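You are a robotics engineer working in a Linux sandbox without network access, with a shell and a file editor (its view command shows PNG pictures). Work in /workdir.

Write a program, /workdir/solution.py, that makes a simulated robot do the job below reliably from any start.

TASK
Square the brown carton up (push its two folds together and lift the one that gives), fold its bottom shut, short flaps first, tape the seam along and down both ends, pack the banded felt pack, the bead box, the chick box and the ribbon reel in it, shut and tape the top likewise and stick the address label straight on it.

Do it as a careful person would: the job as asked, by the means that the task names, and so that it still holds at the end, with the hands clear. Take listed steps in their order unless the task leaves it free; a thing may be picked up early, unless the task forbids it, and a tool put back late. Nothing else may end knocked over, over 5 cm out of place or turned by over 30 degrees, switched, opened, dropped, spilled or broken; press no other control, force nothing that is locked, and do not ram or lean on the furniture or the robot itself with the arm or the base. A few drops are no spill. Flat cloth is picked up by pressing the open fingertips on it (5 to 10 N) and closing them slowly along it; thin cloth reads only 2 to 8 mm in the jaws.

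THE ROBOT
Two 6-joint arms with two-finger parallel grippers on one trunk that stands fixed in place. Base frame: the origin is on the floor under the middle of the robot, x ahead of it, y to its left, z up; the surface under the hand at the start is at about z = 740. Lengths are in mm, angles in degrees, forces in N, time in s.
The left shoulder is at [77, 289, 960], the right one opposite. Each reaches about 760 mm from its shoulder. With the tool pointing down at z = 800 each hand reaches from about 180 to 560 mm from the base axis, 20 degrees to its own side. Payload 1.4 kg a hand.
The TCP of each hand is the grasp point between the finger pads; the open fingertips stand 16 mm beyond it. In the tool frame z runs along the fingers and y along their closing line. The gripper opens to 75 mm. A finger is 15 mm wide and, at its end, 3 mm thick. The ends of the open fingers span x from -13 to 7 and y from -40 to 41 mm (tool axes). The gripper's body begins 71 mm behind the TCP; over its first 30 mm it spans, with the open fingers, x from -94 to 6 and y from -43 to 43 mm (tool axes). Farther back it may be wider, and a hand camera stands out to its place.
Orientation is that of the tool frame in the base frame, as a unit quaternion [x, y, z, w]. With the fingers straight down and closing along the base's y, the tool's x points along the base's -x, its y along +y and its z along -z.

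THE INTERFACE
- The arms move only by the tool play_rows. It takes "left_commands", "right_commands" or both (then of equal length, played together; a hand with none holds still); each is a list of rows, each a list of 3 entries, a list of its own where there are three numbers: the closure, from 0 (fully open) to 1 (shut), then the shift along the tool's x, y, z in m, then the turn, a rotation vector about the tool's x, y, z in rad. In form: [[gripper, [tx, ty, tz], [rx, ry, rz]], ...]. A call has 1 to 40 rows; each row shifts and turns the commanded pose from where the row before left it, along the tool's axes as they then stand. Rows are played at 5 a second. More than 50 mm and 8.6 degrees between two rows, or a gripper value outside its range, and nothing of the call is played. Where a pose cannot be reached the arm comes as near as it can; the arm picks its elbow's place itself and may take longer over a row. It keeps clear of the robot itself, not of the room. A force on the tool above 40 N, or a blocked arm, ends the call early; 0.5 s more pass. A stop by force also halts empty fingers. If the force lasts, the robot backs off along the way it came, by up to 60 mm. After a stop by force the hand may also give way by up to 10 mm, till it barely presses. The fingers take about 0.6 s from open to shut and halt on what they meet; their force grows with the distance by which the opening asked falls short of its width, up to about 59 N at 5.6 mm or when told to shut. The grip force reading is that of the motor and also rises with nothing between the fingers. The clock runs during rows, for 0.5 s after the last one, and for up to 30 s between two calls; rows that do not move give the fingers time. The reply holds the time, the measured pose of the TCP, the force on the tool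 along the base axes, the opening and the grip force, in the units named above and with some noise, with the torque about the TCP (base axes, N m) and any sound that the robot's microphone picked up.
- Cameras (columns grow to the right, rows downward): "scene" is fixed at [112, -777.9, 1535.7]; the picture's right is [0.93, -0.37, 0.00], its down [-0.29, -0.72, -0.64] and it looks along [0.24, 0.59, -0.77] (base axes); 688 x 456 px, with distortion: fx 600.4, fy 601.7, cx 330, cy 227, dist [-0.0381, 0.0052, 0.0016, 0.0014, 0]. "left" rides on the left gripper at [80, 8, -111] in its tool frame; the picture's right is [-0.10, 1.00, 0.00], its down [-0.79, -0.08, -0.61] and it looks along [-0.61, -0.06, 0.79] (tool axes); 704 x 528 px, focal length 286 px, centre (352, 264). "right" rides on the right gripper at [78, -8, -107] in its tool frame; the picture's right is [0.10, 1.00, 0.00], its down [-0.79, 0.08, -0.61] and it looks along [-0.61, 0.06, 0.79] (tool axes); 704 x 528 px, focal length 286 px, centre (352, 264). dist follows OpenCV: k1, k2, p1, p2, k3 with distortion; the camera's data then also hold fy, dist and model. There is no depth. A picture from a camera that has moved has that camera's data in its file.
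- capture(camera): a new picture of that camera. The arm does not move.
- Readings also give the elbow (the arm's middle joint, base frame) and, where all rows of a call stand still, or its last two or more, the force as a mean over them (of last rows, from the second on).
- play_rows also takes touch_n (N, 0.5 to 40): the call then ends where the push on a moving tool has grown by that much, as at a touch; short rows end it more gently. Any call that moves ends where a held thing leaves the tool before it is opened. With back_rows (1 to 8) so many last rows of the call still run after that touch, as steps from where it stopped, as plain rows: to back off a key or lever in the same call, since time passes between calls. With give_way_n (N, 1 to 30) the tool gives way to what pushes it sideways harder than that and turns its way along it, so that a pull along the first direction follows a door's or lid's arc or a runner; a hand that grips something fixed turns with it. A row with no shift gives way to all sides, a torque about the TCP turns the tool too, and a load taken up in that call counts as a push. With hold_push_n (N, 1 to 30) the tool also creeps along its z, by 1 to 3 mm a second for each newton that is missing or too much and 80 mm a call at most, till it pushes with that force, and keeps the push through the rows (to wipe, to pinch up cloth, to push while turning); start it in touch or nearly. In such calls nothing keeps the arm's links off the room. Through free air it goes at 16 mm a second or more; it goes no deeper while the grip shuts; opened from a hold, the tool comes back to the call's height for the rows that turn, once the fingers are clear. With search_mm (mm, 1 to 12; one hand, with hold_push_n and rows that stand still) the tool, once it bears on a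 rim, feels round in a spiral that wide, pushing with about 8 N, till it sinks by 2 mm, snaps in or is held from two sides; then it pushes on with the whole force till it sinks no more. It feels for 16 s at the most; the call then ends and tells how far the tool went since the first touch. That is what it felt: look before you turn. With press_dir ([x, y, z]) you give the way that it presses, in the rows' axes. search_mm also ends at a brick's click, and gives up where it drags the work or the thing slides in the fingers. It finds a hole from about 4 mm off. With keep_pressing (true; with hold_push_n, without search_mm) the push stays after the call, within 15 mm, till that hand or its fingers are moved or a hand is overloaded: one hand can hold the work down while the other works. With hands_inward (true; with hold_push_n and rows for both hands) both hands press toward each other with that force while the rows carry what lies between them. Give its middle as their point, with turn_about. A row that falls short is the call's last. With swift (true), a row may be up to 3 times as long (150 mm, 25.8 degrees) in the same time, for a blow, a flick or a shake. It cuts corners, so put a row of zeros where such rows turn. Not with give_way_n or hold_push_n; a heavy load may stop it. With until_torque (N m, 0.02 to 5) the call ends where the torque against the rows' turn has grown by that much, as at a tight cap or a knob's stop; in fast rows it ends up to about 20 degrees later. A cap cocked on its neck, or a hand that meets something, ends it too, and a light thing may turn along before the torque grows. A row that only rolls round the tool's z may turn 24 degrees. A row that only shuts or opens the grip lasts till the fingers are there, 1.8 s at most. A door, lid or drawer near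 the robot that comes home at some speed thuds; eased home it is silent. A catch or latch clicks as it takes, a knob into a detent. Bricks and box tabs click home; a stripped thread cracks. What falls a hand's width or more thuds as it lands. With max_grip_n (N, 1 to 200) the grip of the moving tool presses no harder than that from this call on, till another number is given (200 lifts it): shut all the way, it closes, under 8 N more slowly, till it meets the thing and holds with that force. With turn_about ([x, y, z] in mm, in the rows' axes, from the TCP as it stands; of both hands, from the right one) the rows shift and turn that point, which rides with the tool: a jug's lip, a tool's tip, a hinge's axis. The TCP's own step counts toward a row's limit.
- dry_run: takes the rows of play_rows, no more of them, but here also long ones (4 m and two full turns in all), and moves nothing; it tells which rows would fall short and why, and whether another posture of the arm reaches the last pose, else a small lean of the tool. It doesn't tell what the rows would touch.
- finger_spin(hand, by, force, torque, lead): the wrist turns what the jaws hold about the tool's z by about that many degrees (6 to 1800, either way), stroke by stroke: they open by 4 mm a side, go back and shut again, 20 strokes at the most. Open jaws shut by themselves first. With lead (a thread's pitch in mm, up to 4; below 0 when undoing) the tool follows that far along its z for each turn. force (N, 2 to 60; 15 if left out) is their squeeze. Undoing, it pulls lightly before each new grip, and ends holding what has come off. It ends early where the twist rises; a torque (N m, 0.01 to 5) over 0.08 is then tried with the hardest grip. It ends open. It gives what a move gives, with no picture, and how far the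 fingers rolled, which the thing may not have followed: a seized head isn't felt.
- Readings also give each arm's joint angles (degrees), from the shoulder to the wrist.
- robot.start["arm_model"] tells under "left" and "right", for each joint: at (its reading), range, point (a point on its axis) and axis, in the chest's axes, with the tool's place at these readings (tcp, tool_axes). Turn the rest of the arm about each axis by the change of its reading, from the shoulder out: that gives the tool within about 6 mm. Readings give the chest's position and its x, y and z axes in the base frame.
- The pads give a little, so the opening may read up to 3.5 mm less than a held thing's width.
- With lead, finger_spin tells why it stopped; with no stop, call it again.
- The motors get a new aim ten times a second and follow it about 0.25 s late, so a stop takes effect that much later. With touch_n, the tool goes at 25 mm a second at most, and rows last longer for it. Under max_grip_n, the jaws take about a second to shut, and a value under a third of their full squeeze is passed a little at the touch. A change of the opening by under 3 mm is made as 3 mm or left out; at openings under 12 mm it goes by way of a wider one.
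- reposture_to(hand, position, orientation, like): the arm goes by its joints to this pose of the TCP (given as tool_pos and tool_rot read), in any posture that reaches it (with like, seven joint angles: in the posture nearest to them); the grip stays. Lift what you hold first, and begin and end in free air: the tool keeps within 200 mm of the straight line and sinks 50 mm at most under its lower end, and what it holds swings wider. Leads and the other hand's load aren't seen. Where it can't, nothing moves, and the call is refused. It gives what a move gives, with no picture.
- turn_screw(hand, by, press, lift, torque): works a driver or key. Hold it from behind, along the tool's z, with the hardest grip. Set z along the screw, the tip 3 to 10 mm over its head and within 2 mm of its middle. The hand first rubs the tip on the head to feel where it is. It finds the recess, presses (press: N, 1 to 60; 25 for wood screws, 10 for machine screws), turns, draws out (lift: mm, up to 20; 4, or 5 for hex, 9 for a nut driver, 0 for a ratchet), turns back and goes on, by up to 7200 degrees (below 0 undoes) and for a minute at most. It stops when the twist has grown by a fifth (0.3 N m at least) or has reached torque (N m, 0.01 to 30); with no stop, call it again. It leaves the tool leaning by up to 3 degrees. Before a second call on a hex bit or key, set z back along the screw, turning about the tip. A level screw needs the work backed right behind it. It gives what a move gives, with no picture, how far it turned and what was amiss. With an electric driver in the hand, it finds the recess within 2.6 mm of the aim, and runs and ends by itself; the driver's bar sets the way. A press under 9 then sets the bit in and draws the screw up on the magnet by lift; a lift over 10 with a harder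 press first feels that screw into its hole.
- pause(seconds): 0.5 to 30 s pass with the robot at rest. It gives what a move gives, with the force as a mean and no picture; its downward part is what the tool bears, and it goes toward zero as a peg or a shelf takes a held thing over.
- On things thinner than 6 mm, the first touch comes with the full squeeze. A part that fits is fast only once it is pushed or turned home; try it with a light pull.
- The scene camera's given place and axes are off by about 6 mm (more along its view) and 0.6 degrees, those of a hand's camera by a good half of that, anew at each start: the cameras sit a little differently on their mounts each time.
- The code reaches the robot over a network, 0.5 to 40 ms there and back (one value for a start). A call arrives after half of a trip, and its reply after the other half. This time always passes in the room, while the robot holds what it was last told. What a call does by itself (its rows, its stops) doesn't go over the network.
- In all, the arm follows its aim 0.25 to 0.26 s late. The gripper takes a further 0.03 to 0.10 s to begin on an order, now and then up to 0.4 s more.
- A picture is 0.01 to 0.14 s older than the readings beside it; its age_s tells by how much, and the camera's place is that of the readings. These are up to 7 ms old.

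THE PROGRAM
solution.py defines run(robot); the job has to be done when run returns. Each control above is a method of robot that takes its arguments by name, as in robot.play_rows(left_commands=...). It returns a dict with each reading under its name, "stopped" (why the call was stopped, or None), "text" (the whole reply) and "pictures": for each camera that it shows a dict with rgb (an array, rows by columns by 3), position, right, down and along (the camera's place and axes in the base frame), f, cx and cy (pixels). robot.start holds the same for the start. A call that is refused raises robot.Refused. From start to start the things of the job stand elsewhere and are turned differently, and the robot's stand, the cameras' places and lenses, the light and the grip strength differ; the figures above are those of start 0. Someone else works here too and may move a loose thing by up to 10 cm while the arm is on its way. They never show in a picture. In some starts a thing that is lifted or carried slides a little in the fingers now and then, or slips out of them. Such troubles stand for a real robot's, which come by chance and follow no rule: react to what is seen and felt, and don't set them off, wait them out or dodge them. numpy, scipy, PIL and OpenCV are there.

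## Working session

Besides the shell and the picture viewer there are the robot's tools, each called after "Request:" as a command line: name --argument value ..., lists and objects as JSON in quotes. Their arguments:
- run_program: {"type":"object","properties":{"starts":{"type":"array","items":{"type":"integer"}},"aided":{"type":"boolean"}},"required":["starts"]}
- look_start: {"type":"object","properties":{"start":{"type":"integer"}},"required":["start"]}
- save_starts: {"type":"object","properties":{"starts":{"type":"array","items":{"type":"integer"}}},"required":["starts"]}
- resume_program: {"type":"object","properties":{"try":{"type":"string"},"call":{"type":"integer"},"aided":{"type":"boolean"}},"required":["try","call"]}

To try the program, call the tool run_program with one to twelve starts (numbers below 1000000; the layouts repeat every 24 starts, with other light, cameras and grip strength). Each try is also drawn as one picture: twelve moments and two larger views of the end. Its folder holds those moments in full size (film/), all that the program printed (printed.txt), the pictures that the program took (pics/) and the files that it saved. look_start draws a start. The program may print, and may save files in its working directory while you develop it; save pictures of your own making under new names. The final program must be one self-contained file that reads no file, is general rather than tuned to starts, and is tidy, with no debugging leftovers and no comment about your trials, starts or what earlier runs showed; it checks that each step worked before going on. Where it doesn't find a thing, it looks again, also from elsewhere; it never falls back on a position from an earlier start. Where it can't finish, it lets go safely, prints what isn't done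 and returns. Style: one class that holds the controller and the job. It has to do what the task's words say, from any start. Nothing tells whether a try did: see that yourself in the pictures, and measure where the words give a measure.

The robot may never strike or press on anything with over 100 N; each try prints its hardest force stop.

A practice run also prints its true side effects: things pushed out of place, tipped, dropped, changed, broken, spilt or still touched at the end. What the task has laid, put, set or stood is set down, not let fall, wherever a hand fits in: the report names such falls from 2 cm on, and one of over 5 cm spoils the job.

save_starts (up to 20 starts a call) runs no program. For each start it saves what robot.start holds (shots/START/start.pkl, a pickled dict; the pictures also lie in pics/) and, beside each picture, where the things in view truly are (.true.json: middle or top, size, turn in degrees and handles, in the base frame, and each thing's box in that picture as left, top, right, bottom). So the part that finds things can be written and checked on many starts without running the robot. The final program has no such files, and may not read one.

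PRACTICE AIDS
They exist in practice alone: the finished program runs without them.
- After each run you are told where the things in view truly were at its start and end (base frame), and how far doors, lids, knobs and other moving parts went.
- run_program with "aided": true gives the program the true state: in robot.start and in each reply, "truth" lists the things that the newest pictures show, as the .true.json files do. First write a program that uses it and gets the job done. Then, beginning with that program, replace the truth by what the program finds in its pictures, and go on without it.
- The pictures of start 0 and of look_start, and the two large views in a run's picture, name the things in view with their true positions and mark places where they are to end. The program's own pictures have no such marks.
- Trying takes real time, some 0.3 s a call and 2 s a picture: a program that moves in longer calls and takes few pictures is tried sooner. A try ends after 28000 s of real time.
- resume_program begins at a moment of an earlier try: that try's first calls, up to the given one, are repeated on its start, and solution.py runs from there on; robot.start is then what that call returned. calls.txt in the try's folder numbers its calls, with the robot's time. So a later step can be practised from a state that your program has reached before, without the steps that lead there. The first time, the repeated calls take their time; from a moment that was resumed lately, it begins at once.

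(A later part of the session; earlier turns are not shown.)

```bash
cd /workdir; python3 - <<'E'
from ed import *
sub(90,'if score < FAIR_MATCH]','if score < FAIR_MATCH - 0.1]')
import cv2,numpy as np
I=[]
for k in (73,91,74,75,80,82,84,87,90,92,95):
    im=cv2.imread(sorted(__import__('glob').glob('/workdir/runs/126_start%d/film/*.png'%k))[-1]); im=im[60:330,170:500].copy(); cv2.putText(im,str(k),(5,25),0,.8,(0,255,255),2); I.append(im)
I.append(I[0]*0); cv2.imwrite('/workdir/v/o.png',cv2.resize(np.vstack([np.hstack(I[i:i+4]) for i in (0,4,8)]),None,fx=1.2,fy=1.2,interpolation=cv2.INTER_CUBIC))
E
cat src/70_tape.py src/25_gun.py
```

```text
    # ------------------------------------------------------------------ the tape gun

    def gun_grip(self, place, heights):
        """Joint angles of the right arm for the taping grip on the lying gun, at these heights above it."""
        (origin, axes), (point, tool) = lying_gun(place), TAPING_GRIP
        return self.solve("right", origin + apply(axes, point) + times(heights, Z), axes @ tool)

    def grasp_gun(self, planner):
        """Take hold of the handle at the second knot of a way, and tell the way."""
        way = self.approach("gun", lambda: {"right": planner(self.places["gun"])})["right"]
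        self.settle("right", way["q"][1])
        if self.attempt < 3 and not self.stays("gun", "right", way["q"][1]) or not 17 < self.jaws("right", 0) < 29:
            self.release_gun(way["q"][:1])
            raise Trouble("the fingers missed the tape gun's handle")
        return way

    def release_gun(self, way_out):
        self.let_go("right", 48)
        self.play({"right": way_out + self.sag["right"]}, mm=20)

    def plan_slide(self, start, goal):
        """A way on which the hand takes the lying gun by its handle and slides it, about its roll, to a place."""
        along, pitch, roll, side = combinations((-180, -210, -235, -265), range(-40, 41, 10), (-24, -12, 0, 12, 24), (1, -1))
        tool = turn(X, roll) @ frame(times(sin(pitch), X) - times(cos(pitch), Z), times(side, X))
        dislike = np.abs(along + 235) / 60 + np.abs(pitch) / 30 + np.abs(roll) / 3
        others, knots, crowding = self.within_reach("gun", "table"), [], 0
        for share, height, lifted in [(0, 70, 0), (0, 0, 0), *[(share, 6, 1) for share in np.linspace(0, 1, 6)], (1, 0, 0), (1, 70, 0)]:
            origin, axes = gun = lying_gun(between(start, goal, share, ROLL))
            crowding += np.maximum(GUN_BALLS[:, 3] + 10 - block_gaps(origin + GUN_BALLS[:, :3] @ axes.T, others), 0).max()
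            knots.append(dict(place=origin + apply(axes, times(along, X) + 32 * Y) + times(height - 2 + lifted * np.abs(roll), Z),
                              axes=axes @ tool, dislike=dislike, blocks=others + [self.blocks["table"], *gun_blocks(gun).values()][:-1]))
        way = self.plan("right", knots, 0 * Z, 48, PARKED, rigid=True, touching=True)
        return way and {**way, "cost": way["cost"] + 2 * crowding, "goal": goal}

    def slide_gun(self, goal):
        """Slide the gun to a place, or as far toward it as the wrist can follow."""

        def planner(start):
            swing, ways = (goal[2] - start[2] + 180) % 360 - 180, []
            for swing in (swing, swing - 360 * np.sign(swing))[:1 + (abs(swing) > 90)]:
                for share in (1, 0.6, 0.3):
                    way = self.plan_slide(start, between(start, vec(*goal[:2], start[2] + swing), share, ROLL))
                    ways += [(way["cost"] + (1 - share) * (200 + abs(swing)) + abs(swing) / 4, way)] if way else []
            return min(ways, key=lambda entry: entry[0])[1] if ways else None

        if not planner(self.places["gun"]):
            return self.draw_clear("gun", planner)
        way = self.grasp_gun(planner)
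        self.follow({"right": way}, range(2, 9), mm=12, deg=4)
        self.note("gun", way["goal"])
        self.release_gun(way["q"][9:])
        if not self.glance("gun", ["right"]):
            self.locate("gun")

    def gun_lies_at(self, goal, mm=20, deg=9):
        first, last = (gun[0] + gun[1] @ ROLL for gun in map(lying_gun, (self.places["gun"], goal)))
        return np.linalg.norm(last - first) < mm and cos(goal[2] - self.places["gun"][2]) > cos(deg)

    def plan_take(self, place):
        """A way to the taping grip, which has the camera toward the gun's nose, and up with the gun."""
        q = self.gun_grip(place, [70, 0, 40, 90])
        room = min(margin(q).min(), self.clearance("right", q, self.surroundings("gun", "table")).min())
        return dict(q=q, opening=48, room=room) if room > 3 else None

    def handy_place(self):
        """A place near the one at which the gun was found, and from which the hand can take it for taping."""
        start = self.gun_home

        def moved(step):
            return start + step - np.pad(((turn(Z, start[2] + step[2]) - turn(Z, start[2])) @ ROLL)[:2], (0, 1))

        def room(step):
            aside = 0.1 if self.ashore(patch(moved(step), -150, -50, 110)) > 10 else -0.3
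            return min((self.plan_take(moved(step)) or {"room": -20})["room"], 18) - np.abs(step) @ vec(0.04, -aside, 0.02)

        return moved(max(np.column_stack(combinations((0, -40, -80), (0, -20), range(-20, 91, 5))), key=room))

    def gun_is_handy(self):
        way = self.plan_take(self.places["gun"])
        return bool(way) and self.gun_lies_at(self.handy_place(), *((40, 20) if way["room"] > 9 else ()))

    def ready_gun(self):
        self.slide_gun(self.handy_place())

    def take_gun(self):
        self.achieve("turn the tape gun to the hand", self.ready_gun, self.gun_is_handy)
        way = self.grasp_gun(self.plan_take)
        gun = lying_gun(self.places["gun"])
        position, tool = self.pose("right")
        point, axes = TAPING_GRIP
        held = tool.T @ gun[1]
        held = frame(held[:, 2] - Y * held[1, 2], held[:, 0] - Y * held[1, 0])
        self.gun_in_hand = -held @ (gun[1].T @ (position - gun[0]) * vec(1, 0, 1) + point * Y), held
        self.hold("right", "gun", load=np.column_stack([self.gun_in_hand[0] + GUN_BALLS[:, :3] @ held.T, GUN_BALLS[:, 3]]))
        self.gun_sight = self.view("right").mask("gun")
        self.play({"right": way["q"][2:] + self.sag["right"]}, mm=12)
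        self.check_gun()

    def check_gun(self):
        """The hand's camera has to show the gun as it did when the jaws had shut on it, but for what a glare may hide."""
        sight = self.view("right").mask("gun")
        less, more = sorted((sight.sum(), self.gun_sight.sum()))
        if (sight & self.gun_sight).sum() < max(0.85 * less, 0.5 * more):
            raise Trouble("the tape gun has slid in the fingers")

    def gun_aim(self, origin, axes, force=0 * Z, weight=GUN_WEIGHT):
        """The aim at which the held gun's roller stands at a place and pushes with a force."""
        point, held = self.gun_in_hand
        q = self.solve("right", origin, axes @ held.T, point)
        return self.loaded("right", q, force, point) + self.loaded("right", q, weight * Z, point + held @ GUN_MASS) - q

    def lay_gun(self):
        self.places["gun"] = self.handy_place()
        origin, axes = lying_gun(self.places["gun"])
        self.travel({"right": self.gun_aim(origin + 60 * Z, axes)})
        self.play({"right": [self.gun_aim(origin + 8 * Z, axes), self.gun_aim(origin, axes, weight=0)]}, mm=8)
        self.release_gun(self.gun_grip(self.places["gun"], [30, 70]))

    # ------------------------------------------------------------------ taping

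    def roll(self, lane, along, height, tilt, into=None, push=0.0, feel=True, mm=6.0):
        """One step of the roller in the plane of the seam: it pushes into a face and keeps its place otherwise.

        The lane holds the carton's pose, the force found so far, how far off its faces were felt and the tape's
        sounds. Tells by how much the roller missed its place.
        """
        centre, axes = lane["box"]
        point = self.gun_in_hand[0]
        place, force = vec(along, 0, height) + lane["shift"], lane["force"]
        if into is not None:
            place, force = place + GUN_GIVE * into * push, force + into * (push - force @ into)
        if not self.play({"right": [self.gun_aim(centre + axes @ place, axes @ rolling(tilt), axes @ force)]}, mm=mm):
            raise Trouble("the tape gun was stopped")
        lane["heard"] += re.findall("rip|snap", str(self.reading["heard"]))
        miss = place - axes.T @ (self.pose("right", point=point)[0] - centre)
        if np.linalg.norm(miss / vec(50, 25, 60)) > 1:
            raise Trouble("the tape gun ran off the seam")
        motion = self.jacobian("right", self.angles("right"), point) @ axes
        lane["force"] = force + np.clip(0.8 * np.linalg.solve(1000 * motion.T @ (motion / STIFFNESS[:, None]), miss), -2, 2)
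        if into is not None and feel:
            lane["shift"] = np.clip(lane["shift"] - into * (miss @ into), -12, 12)
        return miss

    def roller_angles(self, lane, along, height, tilt):
        centre, axes = lane["box"]
        return self.gun_aim(centre + axes @ vec(along, 0, height), axes @ rolling(tilt), weight=0)

    def new_lane(self):
        centre, axes = self.box
        return dict(box=(centre, axes * vec(-1, -1, 1)), force=0 * Z, shift=0 * Z, heard=[])

    def hold_flaps(self):
        """The left hand's open fingertips catch both long flaps, shut them near their edges and hold the carton down."""

        def planner():
            blocks = self.surroundings("carton") + [whole_carton(self.box, (FLAP, 0))]
            knots = [hold_knot(self.box, *step, blocks) for step in ((75, 0), (45, 0), (25, 6), (10, 11), (0, 16))]
            beside = self.roller_angles(self.new_lane(), -98, ON_TOP, -5)
            return {"left": self.plan("left", knots, TIP, STROKE, beside, rigid=True, touching=True)}

        ways = self.approach("carton", planner)
        self.track(ways, [3, 4], self.track(ways, [1, 2], gain=0.5, most=20), gain=0.5, most=20, opening=46)
        self.expect(self.box, SHUT, self.bends[5:])

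    def plan_hold(self, lane):
        """A way on which the left hand's shut fingertips hold the carton down on its tape, out of the gun's way."""
        centre, axes = self.box
        blocks = self.surroundings("carton") + [whole_carton(self.box, (FLAP, 0))]
        beside = [self.roller_angles(lane, *step) for step in ((90, ON_TOP, -52), (ON_WALL, -3, -52), (ON_WALL, -3, -25))]
        tools, ways = ATTITUDES[ATTITUDES[:, 2, 2] < -cos(45)], []
        for along, across in ((0, 10), (25, 10), (0, 35), (25, 35), (-20, 35), (0, 55)):
            spot = centre + axes @ vec(along, across, HALF_HEIGHT + CARD / 2)
            knots = [press_knot(spot + height * Z, Z, force, blocks, tools) for height, force in ((40, 0), (3, 0), (0, 15))]
            ways.append(self.plan("left", knots, TIP, 0, dict(q=beside, opening=22), rigid=True, touching=True))
        return min(filter(None, ways), key=lambda way: way["cost"], default=None)

    def lane_room(self, lane):
        """How far the right arm stays from the ends of its joints and from the robot's beam while it tapes."""
        q = np.array([self.roller_angles(lane, *step) for step in (
            (-152, -2, -3), (-ON_WALL, ON_TOP, -3), (5, ON_TOP, -32), (90, ON_TOP, -52), (ON_WALL, ON_TOP, -52), (ON_WALL, -3, -52),
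            (ON_WALL, -3, -25), (ON_WALL + 40, 40, -40))])
        return min(margin(q).min(), self.clearance("right", q, [self.blocks["beam"]]).min() + 5)

    def tape_up(self, lane):
        """Stick the tape on the right end wall, roll up it and set the roller on the seam, from above if a flap is in the way."""
        centre, axes = lane["box"]
        self.travel({"right": self.gun_aim(centre + axes @ vec(-152, 0, -2), axes @ rolling(-3))})
        for along in (-145, -134):
            self.roll(lane, along, -3, -3)
        self.check_gun()
        for push in (3, 4.5, 6, 7, 8):
            if push <= 6 or not lane["heard"]:
                self.roll(lane, -ON_WALL, -3, -3, X, push)
        for height, push in ((12, 5.5), (30, 5), (43, 4.5), (48, 2)):
            self.roll(lane, -ON_WALL, height, -3, X, push, feel=height < 40)
        if lane["heard"][-1:] != ["rip"]:
            raise Trouble("the tape didn't take on the end wall")
        lane["heard"] = ["rip"]
        self.roll(lane, -ON_WALL - 1, 58, -3, X, 1, feel=False)
        for steps in (((-118, 1), (-107, 1), (-103, 0)), ((-112, 0), (-114, 10), (-112, 20), (-104, 24), (-94, 22), (-92, 8))):
            for along, over in steps:
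                self.roll(lane, along, ON_TOP + over, -3)
            for along, push in ((-101, 1), (-97, 4), (-89, 7), (-78, 9)):
                miss = self.roll(lane, max(along, steps[-1][0]), ON_TOP, -3, -Z, push)
            if miss[0] < 20:
                return
            lane.update(force=2 * Z, shift=lane["shift"] * X)
        raise Trouble("the roller doesn't get on to the seam")

    def tape_down(self, lane):
        """Roll over the left edge and down the end wall; tells whether the tape came all this way in one piece."""
        for along, push, ease in ((98, 7, 1), (104, 4, 0.8), (117, 1, 0.6), (119, 1, 1), (121, 1, 1), (123, 1, 1), (125, 1, 1)):
            lane["force"][0] *= ease
            miss = self.roll(lane, along, ON_TOP, -52, -Z, push, feel=False)
            if miss[2] > 6 or along - miss[0] > 113:
                break
        lane["force"][2], lane["shift"][2] = 0, min(lane["shift"][2], 0)
        self.roll(lane, ON_WALL + 2, 50, -52, -X, 0, feel=False)
        for push in (2, 1, 0, 0):
            if self.roll(lane, ON_WALL, 44, -52, -X, push, feel=False)[2] > -7:
                break
        for height, push in ((41, 5), (27, 5.5), (14, 5.5)):
            self.roll(lane, ON_WALL, height, -52, -X, push)
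        whole = "snap" not in lane["heard"]
        self.roll(lane, ON_WALL, -1, -52, -X, 5.5)
        return whole

    def cut_tape(self, lane):
        """Tip the blade into the tape till it snaps, and back off."""
        for push in (3.5, 1):
            for height, tilt in ((-1, -44), (-2, -37), (-3, -31), (-3, -25), (0, -18), (2, -12)):
                if lane["heard"][-1] == "rip":
                    self.roll(lane, ON_WALL, height, tilt, -X, push, feel=False)
            self.roll(lane, ON_WALL + 5, 0, -40, -X, 0, feel=False)
            if lane["heard"][-1] == "snap":
                return self.roll(lane, ON_WALL + 40, 40, -40, mm=12)
        raise Trouble("the tape wasn't cut")

    def tape(self):
        """With the gun in hand, tape up the right end wall, along the seam and down the left end wall, and cut."""
        lane = self.new_lane()
        holding = {"left": self.plan_hold(lane)}
        if not holding["left"] or self.lane_room(lane) < 2:
            raise NoWay("the hands find no way along the seam")
        self.hold_flaps()
        self.tape_up(lane)
        self.lift_off("left", 60 * Z - 50 * self.box[1][:, 0])
        self.park("left")
        for along, tilt in ((-55, -12), (-25, -22), (5, -32), (35, -42), (65, -50), (90, -52)):
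            self.roll(lane, along, ON_TOP, tilt, -Z, 8, mm=8)
        self.arrive(holding)
        self.follow(holding, [1, 2])
        whole = self.tape_down(lane)
        self.cut_tape(lane)
        self.lift_off("left", 50 * Z)
        self.park("left")
        if not whole:
            raise Trouble("the tape broke on the seam")

    def seal(self):
        """Tape the seam, lay the gun down and see whether the tape covers the seam all along."""
        self.bring(self.work, WORK_AZIMUTH)
        self.achieve("take the tape gun", self.take_gun)
        self.tape()
        self.lay_gun()
        colours = self.on_top(self.locate("carton"))
        taped = (np.abs(colours - np.nanmedian(colours)) > 0.08).any(0)
        if min(self.bends[3:5]) < 72 or taped[:, 33:42].mean() < 0.85:
            raise Trouble("the tape doesn't hold the seam")


# The tape gun, in axes that start at its roller: x to its nose, y to the side of its roll, z up as it lies.
ROLLER, GUN_HEIGHT, GUN_WEIGHT = 12.0, 29.0, 3.3
ON_WALL, ON_TOP = OUTSIDE[0] + ROLLER, HALF_HEIGHT + CARD / 2 + ROLLER
ROLL, GUN_MASS, GUN_GIVE = vec(-102, 58, 0), vec(-120, 60, -10), vec(1.1, 0, 0.3)
GUN_BALLS = np.array([(0, 0, z, ROLLER) for z in (-14, 0, 14)]
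                     + [(ROLL[0] + 39 * cos(a), ROLL[1] + 39 * sin(a), z, 14) for a in range(0, 360, 30) for z in (-12, 12)]
                     + [(x, 32, 0, 16) for x in (-175, -210, -245, -280)]
                     + [(x, y, -26, 3) for x, y in ((-25, 0), (-55, 3), (-90, 5), (-125, 12), (-160, 15), (-25, 25), (-160, 70))])
TAPING_GRIP = vec(-178, 32, -7), frame(vec(sin(15), 0, -cos(15)), X)


def gun_blocks(gun):
    origin, axes = gun
    return {**{f"gun roll {number}": block for number, block in enumerate(disc(origin + axes @ ROLL, 53, GUN_HEIGHT))},
            "gun nose": (origin + axes @ vec(-72, 22, 0), axes, vec(86, 36, GUN_HEIGHT)),
            "gun handle": (origin + axes @ vec(-228, 32, 0), axes, vec(68, 10, 16))}


def lying_gun(place):
    return vec(*place[:2], TABLE + GUN_HEIGHT), turn(Z, place[2])


def rolling(tilt):
    """The axes of the gun as it rolls along x; at no tilt its nose points down."""
    nose, side = vec(sin(tilt), 0, -cos(tilt)), vec(-cos(tilt), 0, -sin(tilt))
    return np.column_stack([nose, side, np.cross(nose, side)])


def hold_knot(box, height, force, blocks):
    """A knot at which the open fingertips press both long flaps down."""
    centre, axes = box
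    tilt, side, swivel = combinations(range(-50, 51, 10), (1, -1), (-20, 0, 20))
    tool = turn(Z, swivel) @ frame(times(sin(tilt), axes[:, 0]) - times(cos(tilt), Z), times(side, axes[:, 0]))
    return dict(place=centre + times(HALF_HEIGHT + CARD / 2 + height + 7.5 * np.abs(tool[:, 2, 0]), Z), axes=tool,
                force=-force * Z, blocks=blocks, dislike=(tilt / 40) ** 2 + (swivel / 20) ** 2)
```

View /workdir/v/o.png

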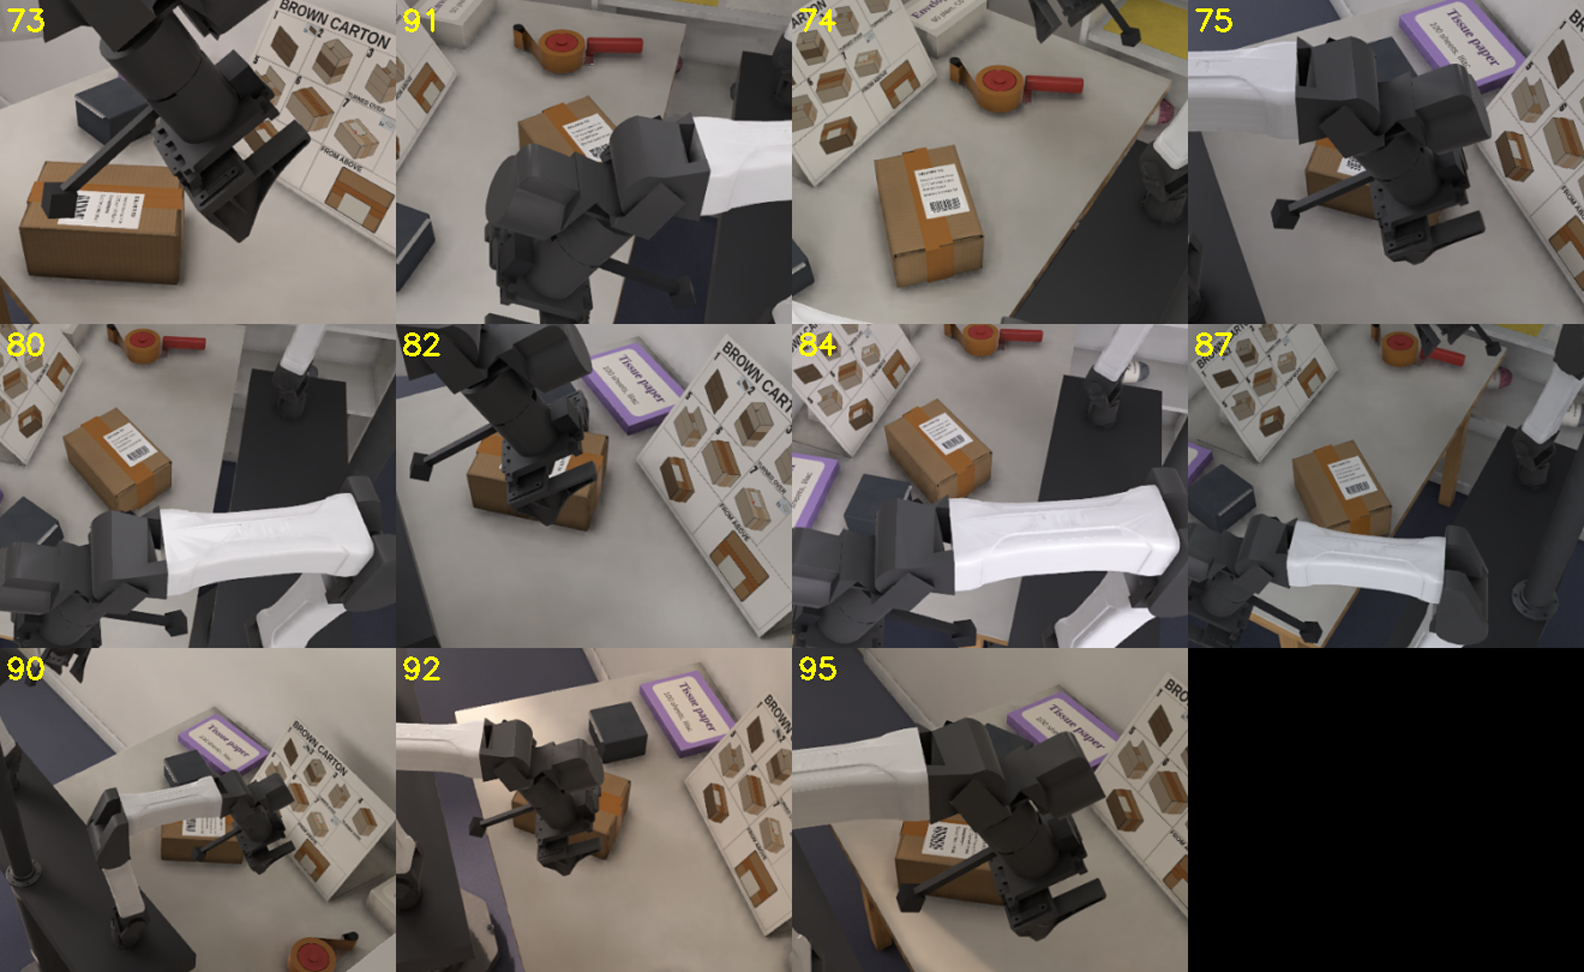

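```bash
cd /workdir; ls; wc -l src/*.py; cat drv_all.py; cat rs.sh
```

```text
__pycache__
br.py
c0.txt
c1.txt
cal1.py
cal2.py
cal3.py
cal4.py
core.py
dev.py
drift.py
drv_all.py
ed.py
exp.py
fake.py
fd.py
fk.sh
fr.py
geo.py
kin.py
last.sh
lay.py
lg.sh
lib.py
lp.py
lq.py
maps.py
ortho.py
per.py
pics
rs.sh
runs
s_tape.py
sh.py
shots
slips.py
solution.py
sq.py
src
st
start0
sv.py
tape_stats.py
tg.py
tg2.py
tile.py
tj.py
tl.py
tp.py
tq.py
ts.py
tu.py
v
vw.py
x.py
x2.py
x3.py
x4.py
   208 src/10_geometry.py
   129 src/20_carton.py
    37 src/25_gun.py
    32 src/27_goods.py
   241 src/28_sight.py
   403 src/30_control.py
   285 src/35_look.py
   107 src/38_room.py
    70 src/40_square.py
   176 src/50_turn.py
    75 src/60_fold.py
   270 src/70_tape.py
   162 src/80_pack.py
    93 src/85_label.py
   103 src/90_job.py
  2391 total
import sys; sys.path.insert(0,'/workdir')
from x3 import *
@guarded
def run(robot):
    g=Dev(robot,None,at=1) if robot else Blind(1); go(g)
#!/bin/bash
# rs.sh RUN : short report
for d in /workdir/runs/$1_start*; do echo "--- ${d##*_}: $(grep '== step' $d/log.txt | tail -1 | cut -c1-50)"
grep -E 'survey|Trouble|FAIL|!!|label true|askew|False' $d/log.txt | grep -vE "heard': '[a-z, ]*'}|[0-9]  .'stops so far" | sed -E 's/; the commanded.*//; s/Trouble while trying to //; s/(survey).*/\1&/; s/survey(survey.*)/\1/' | awk '/survey/{gsub(/ \[[^]]*\]/,"")}1' | cut -c1-190 | uniq -c | sed 's/^ *1 //' | head -${2:-14}; done
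```

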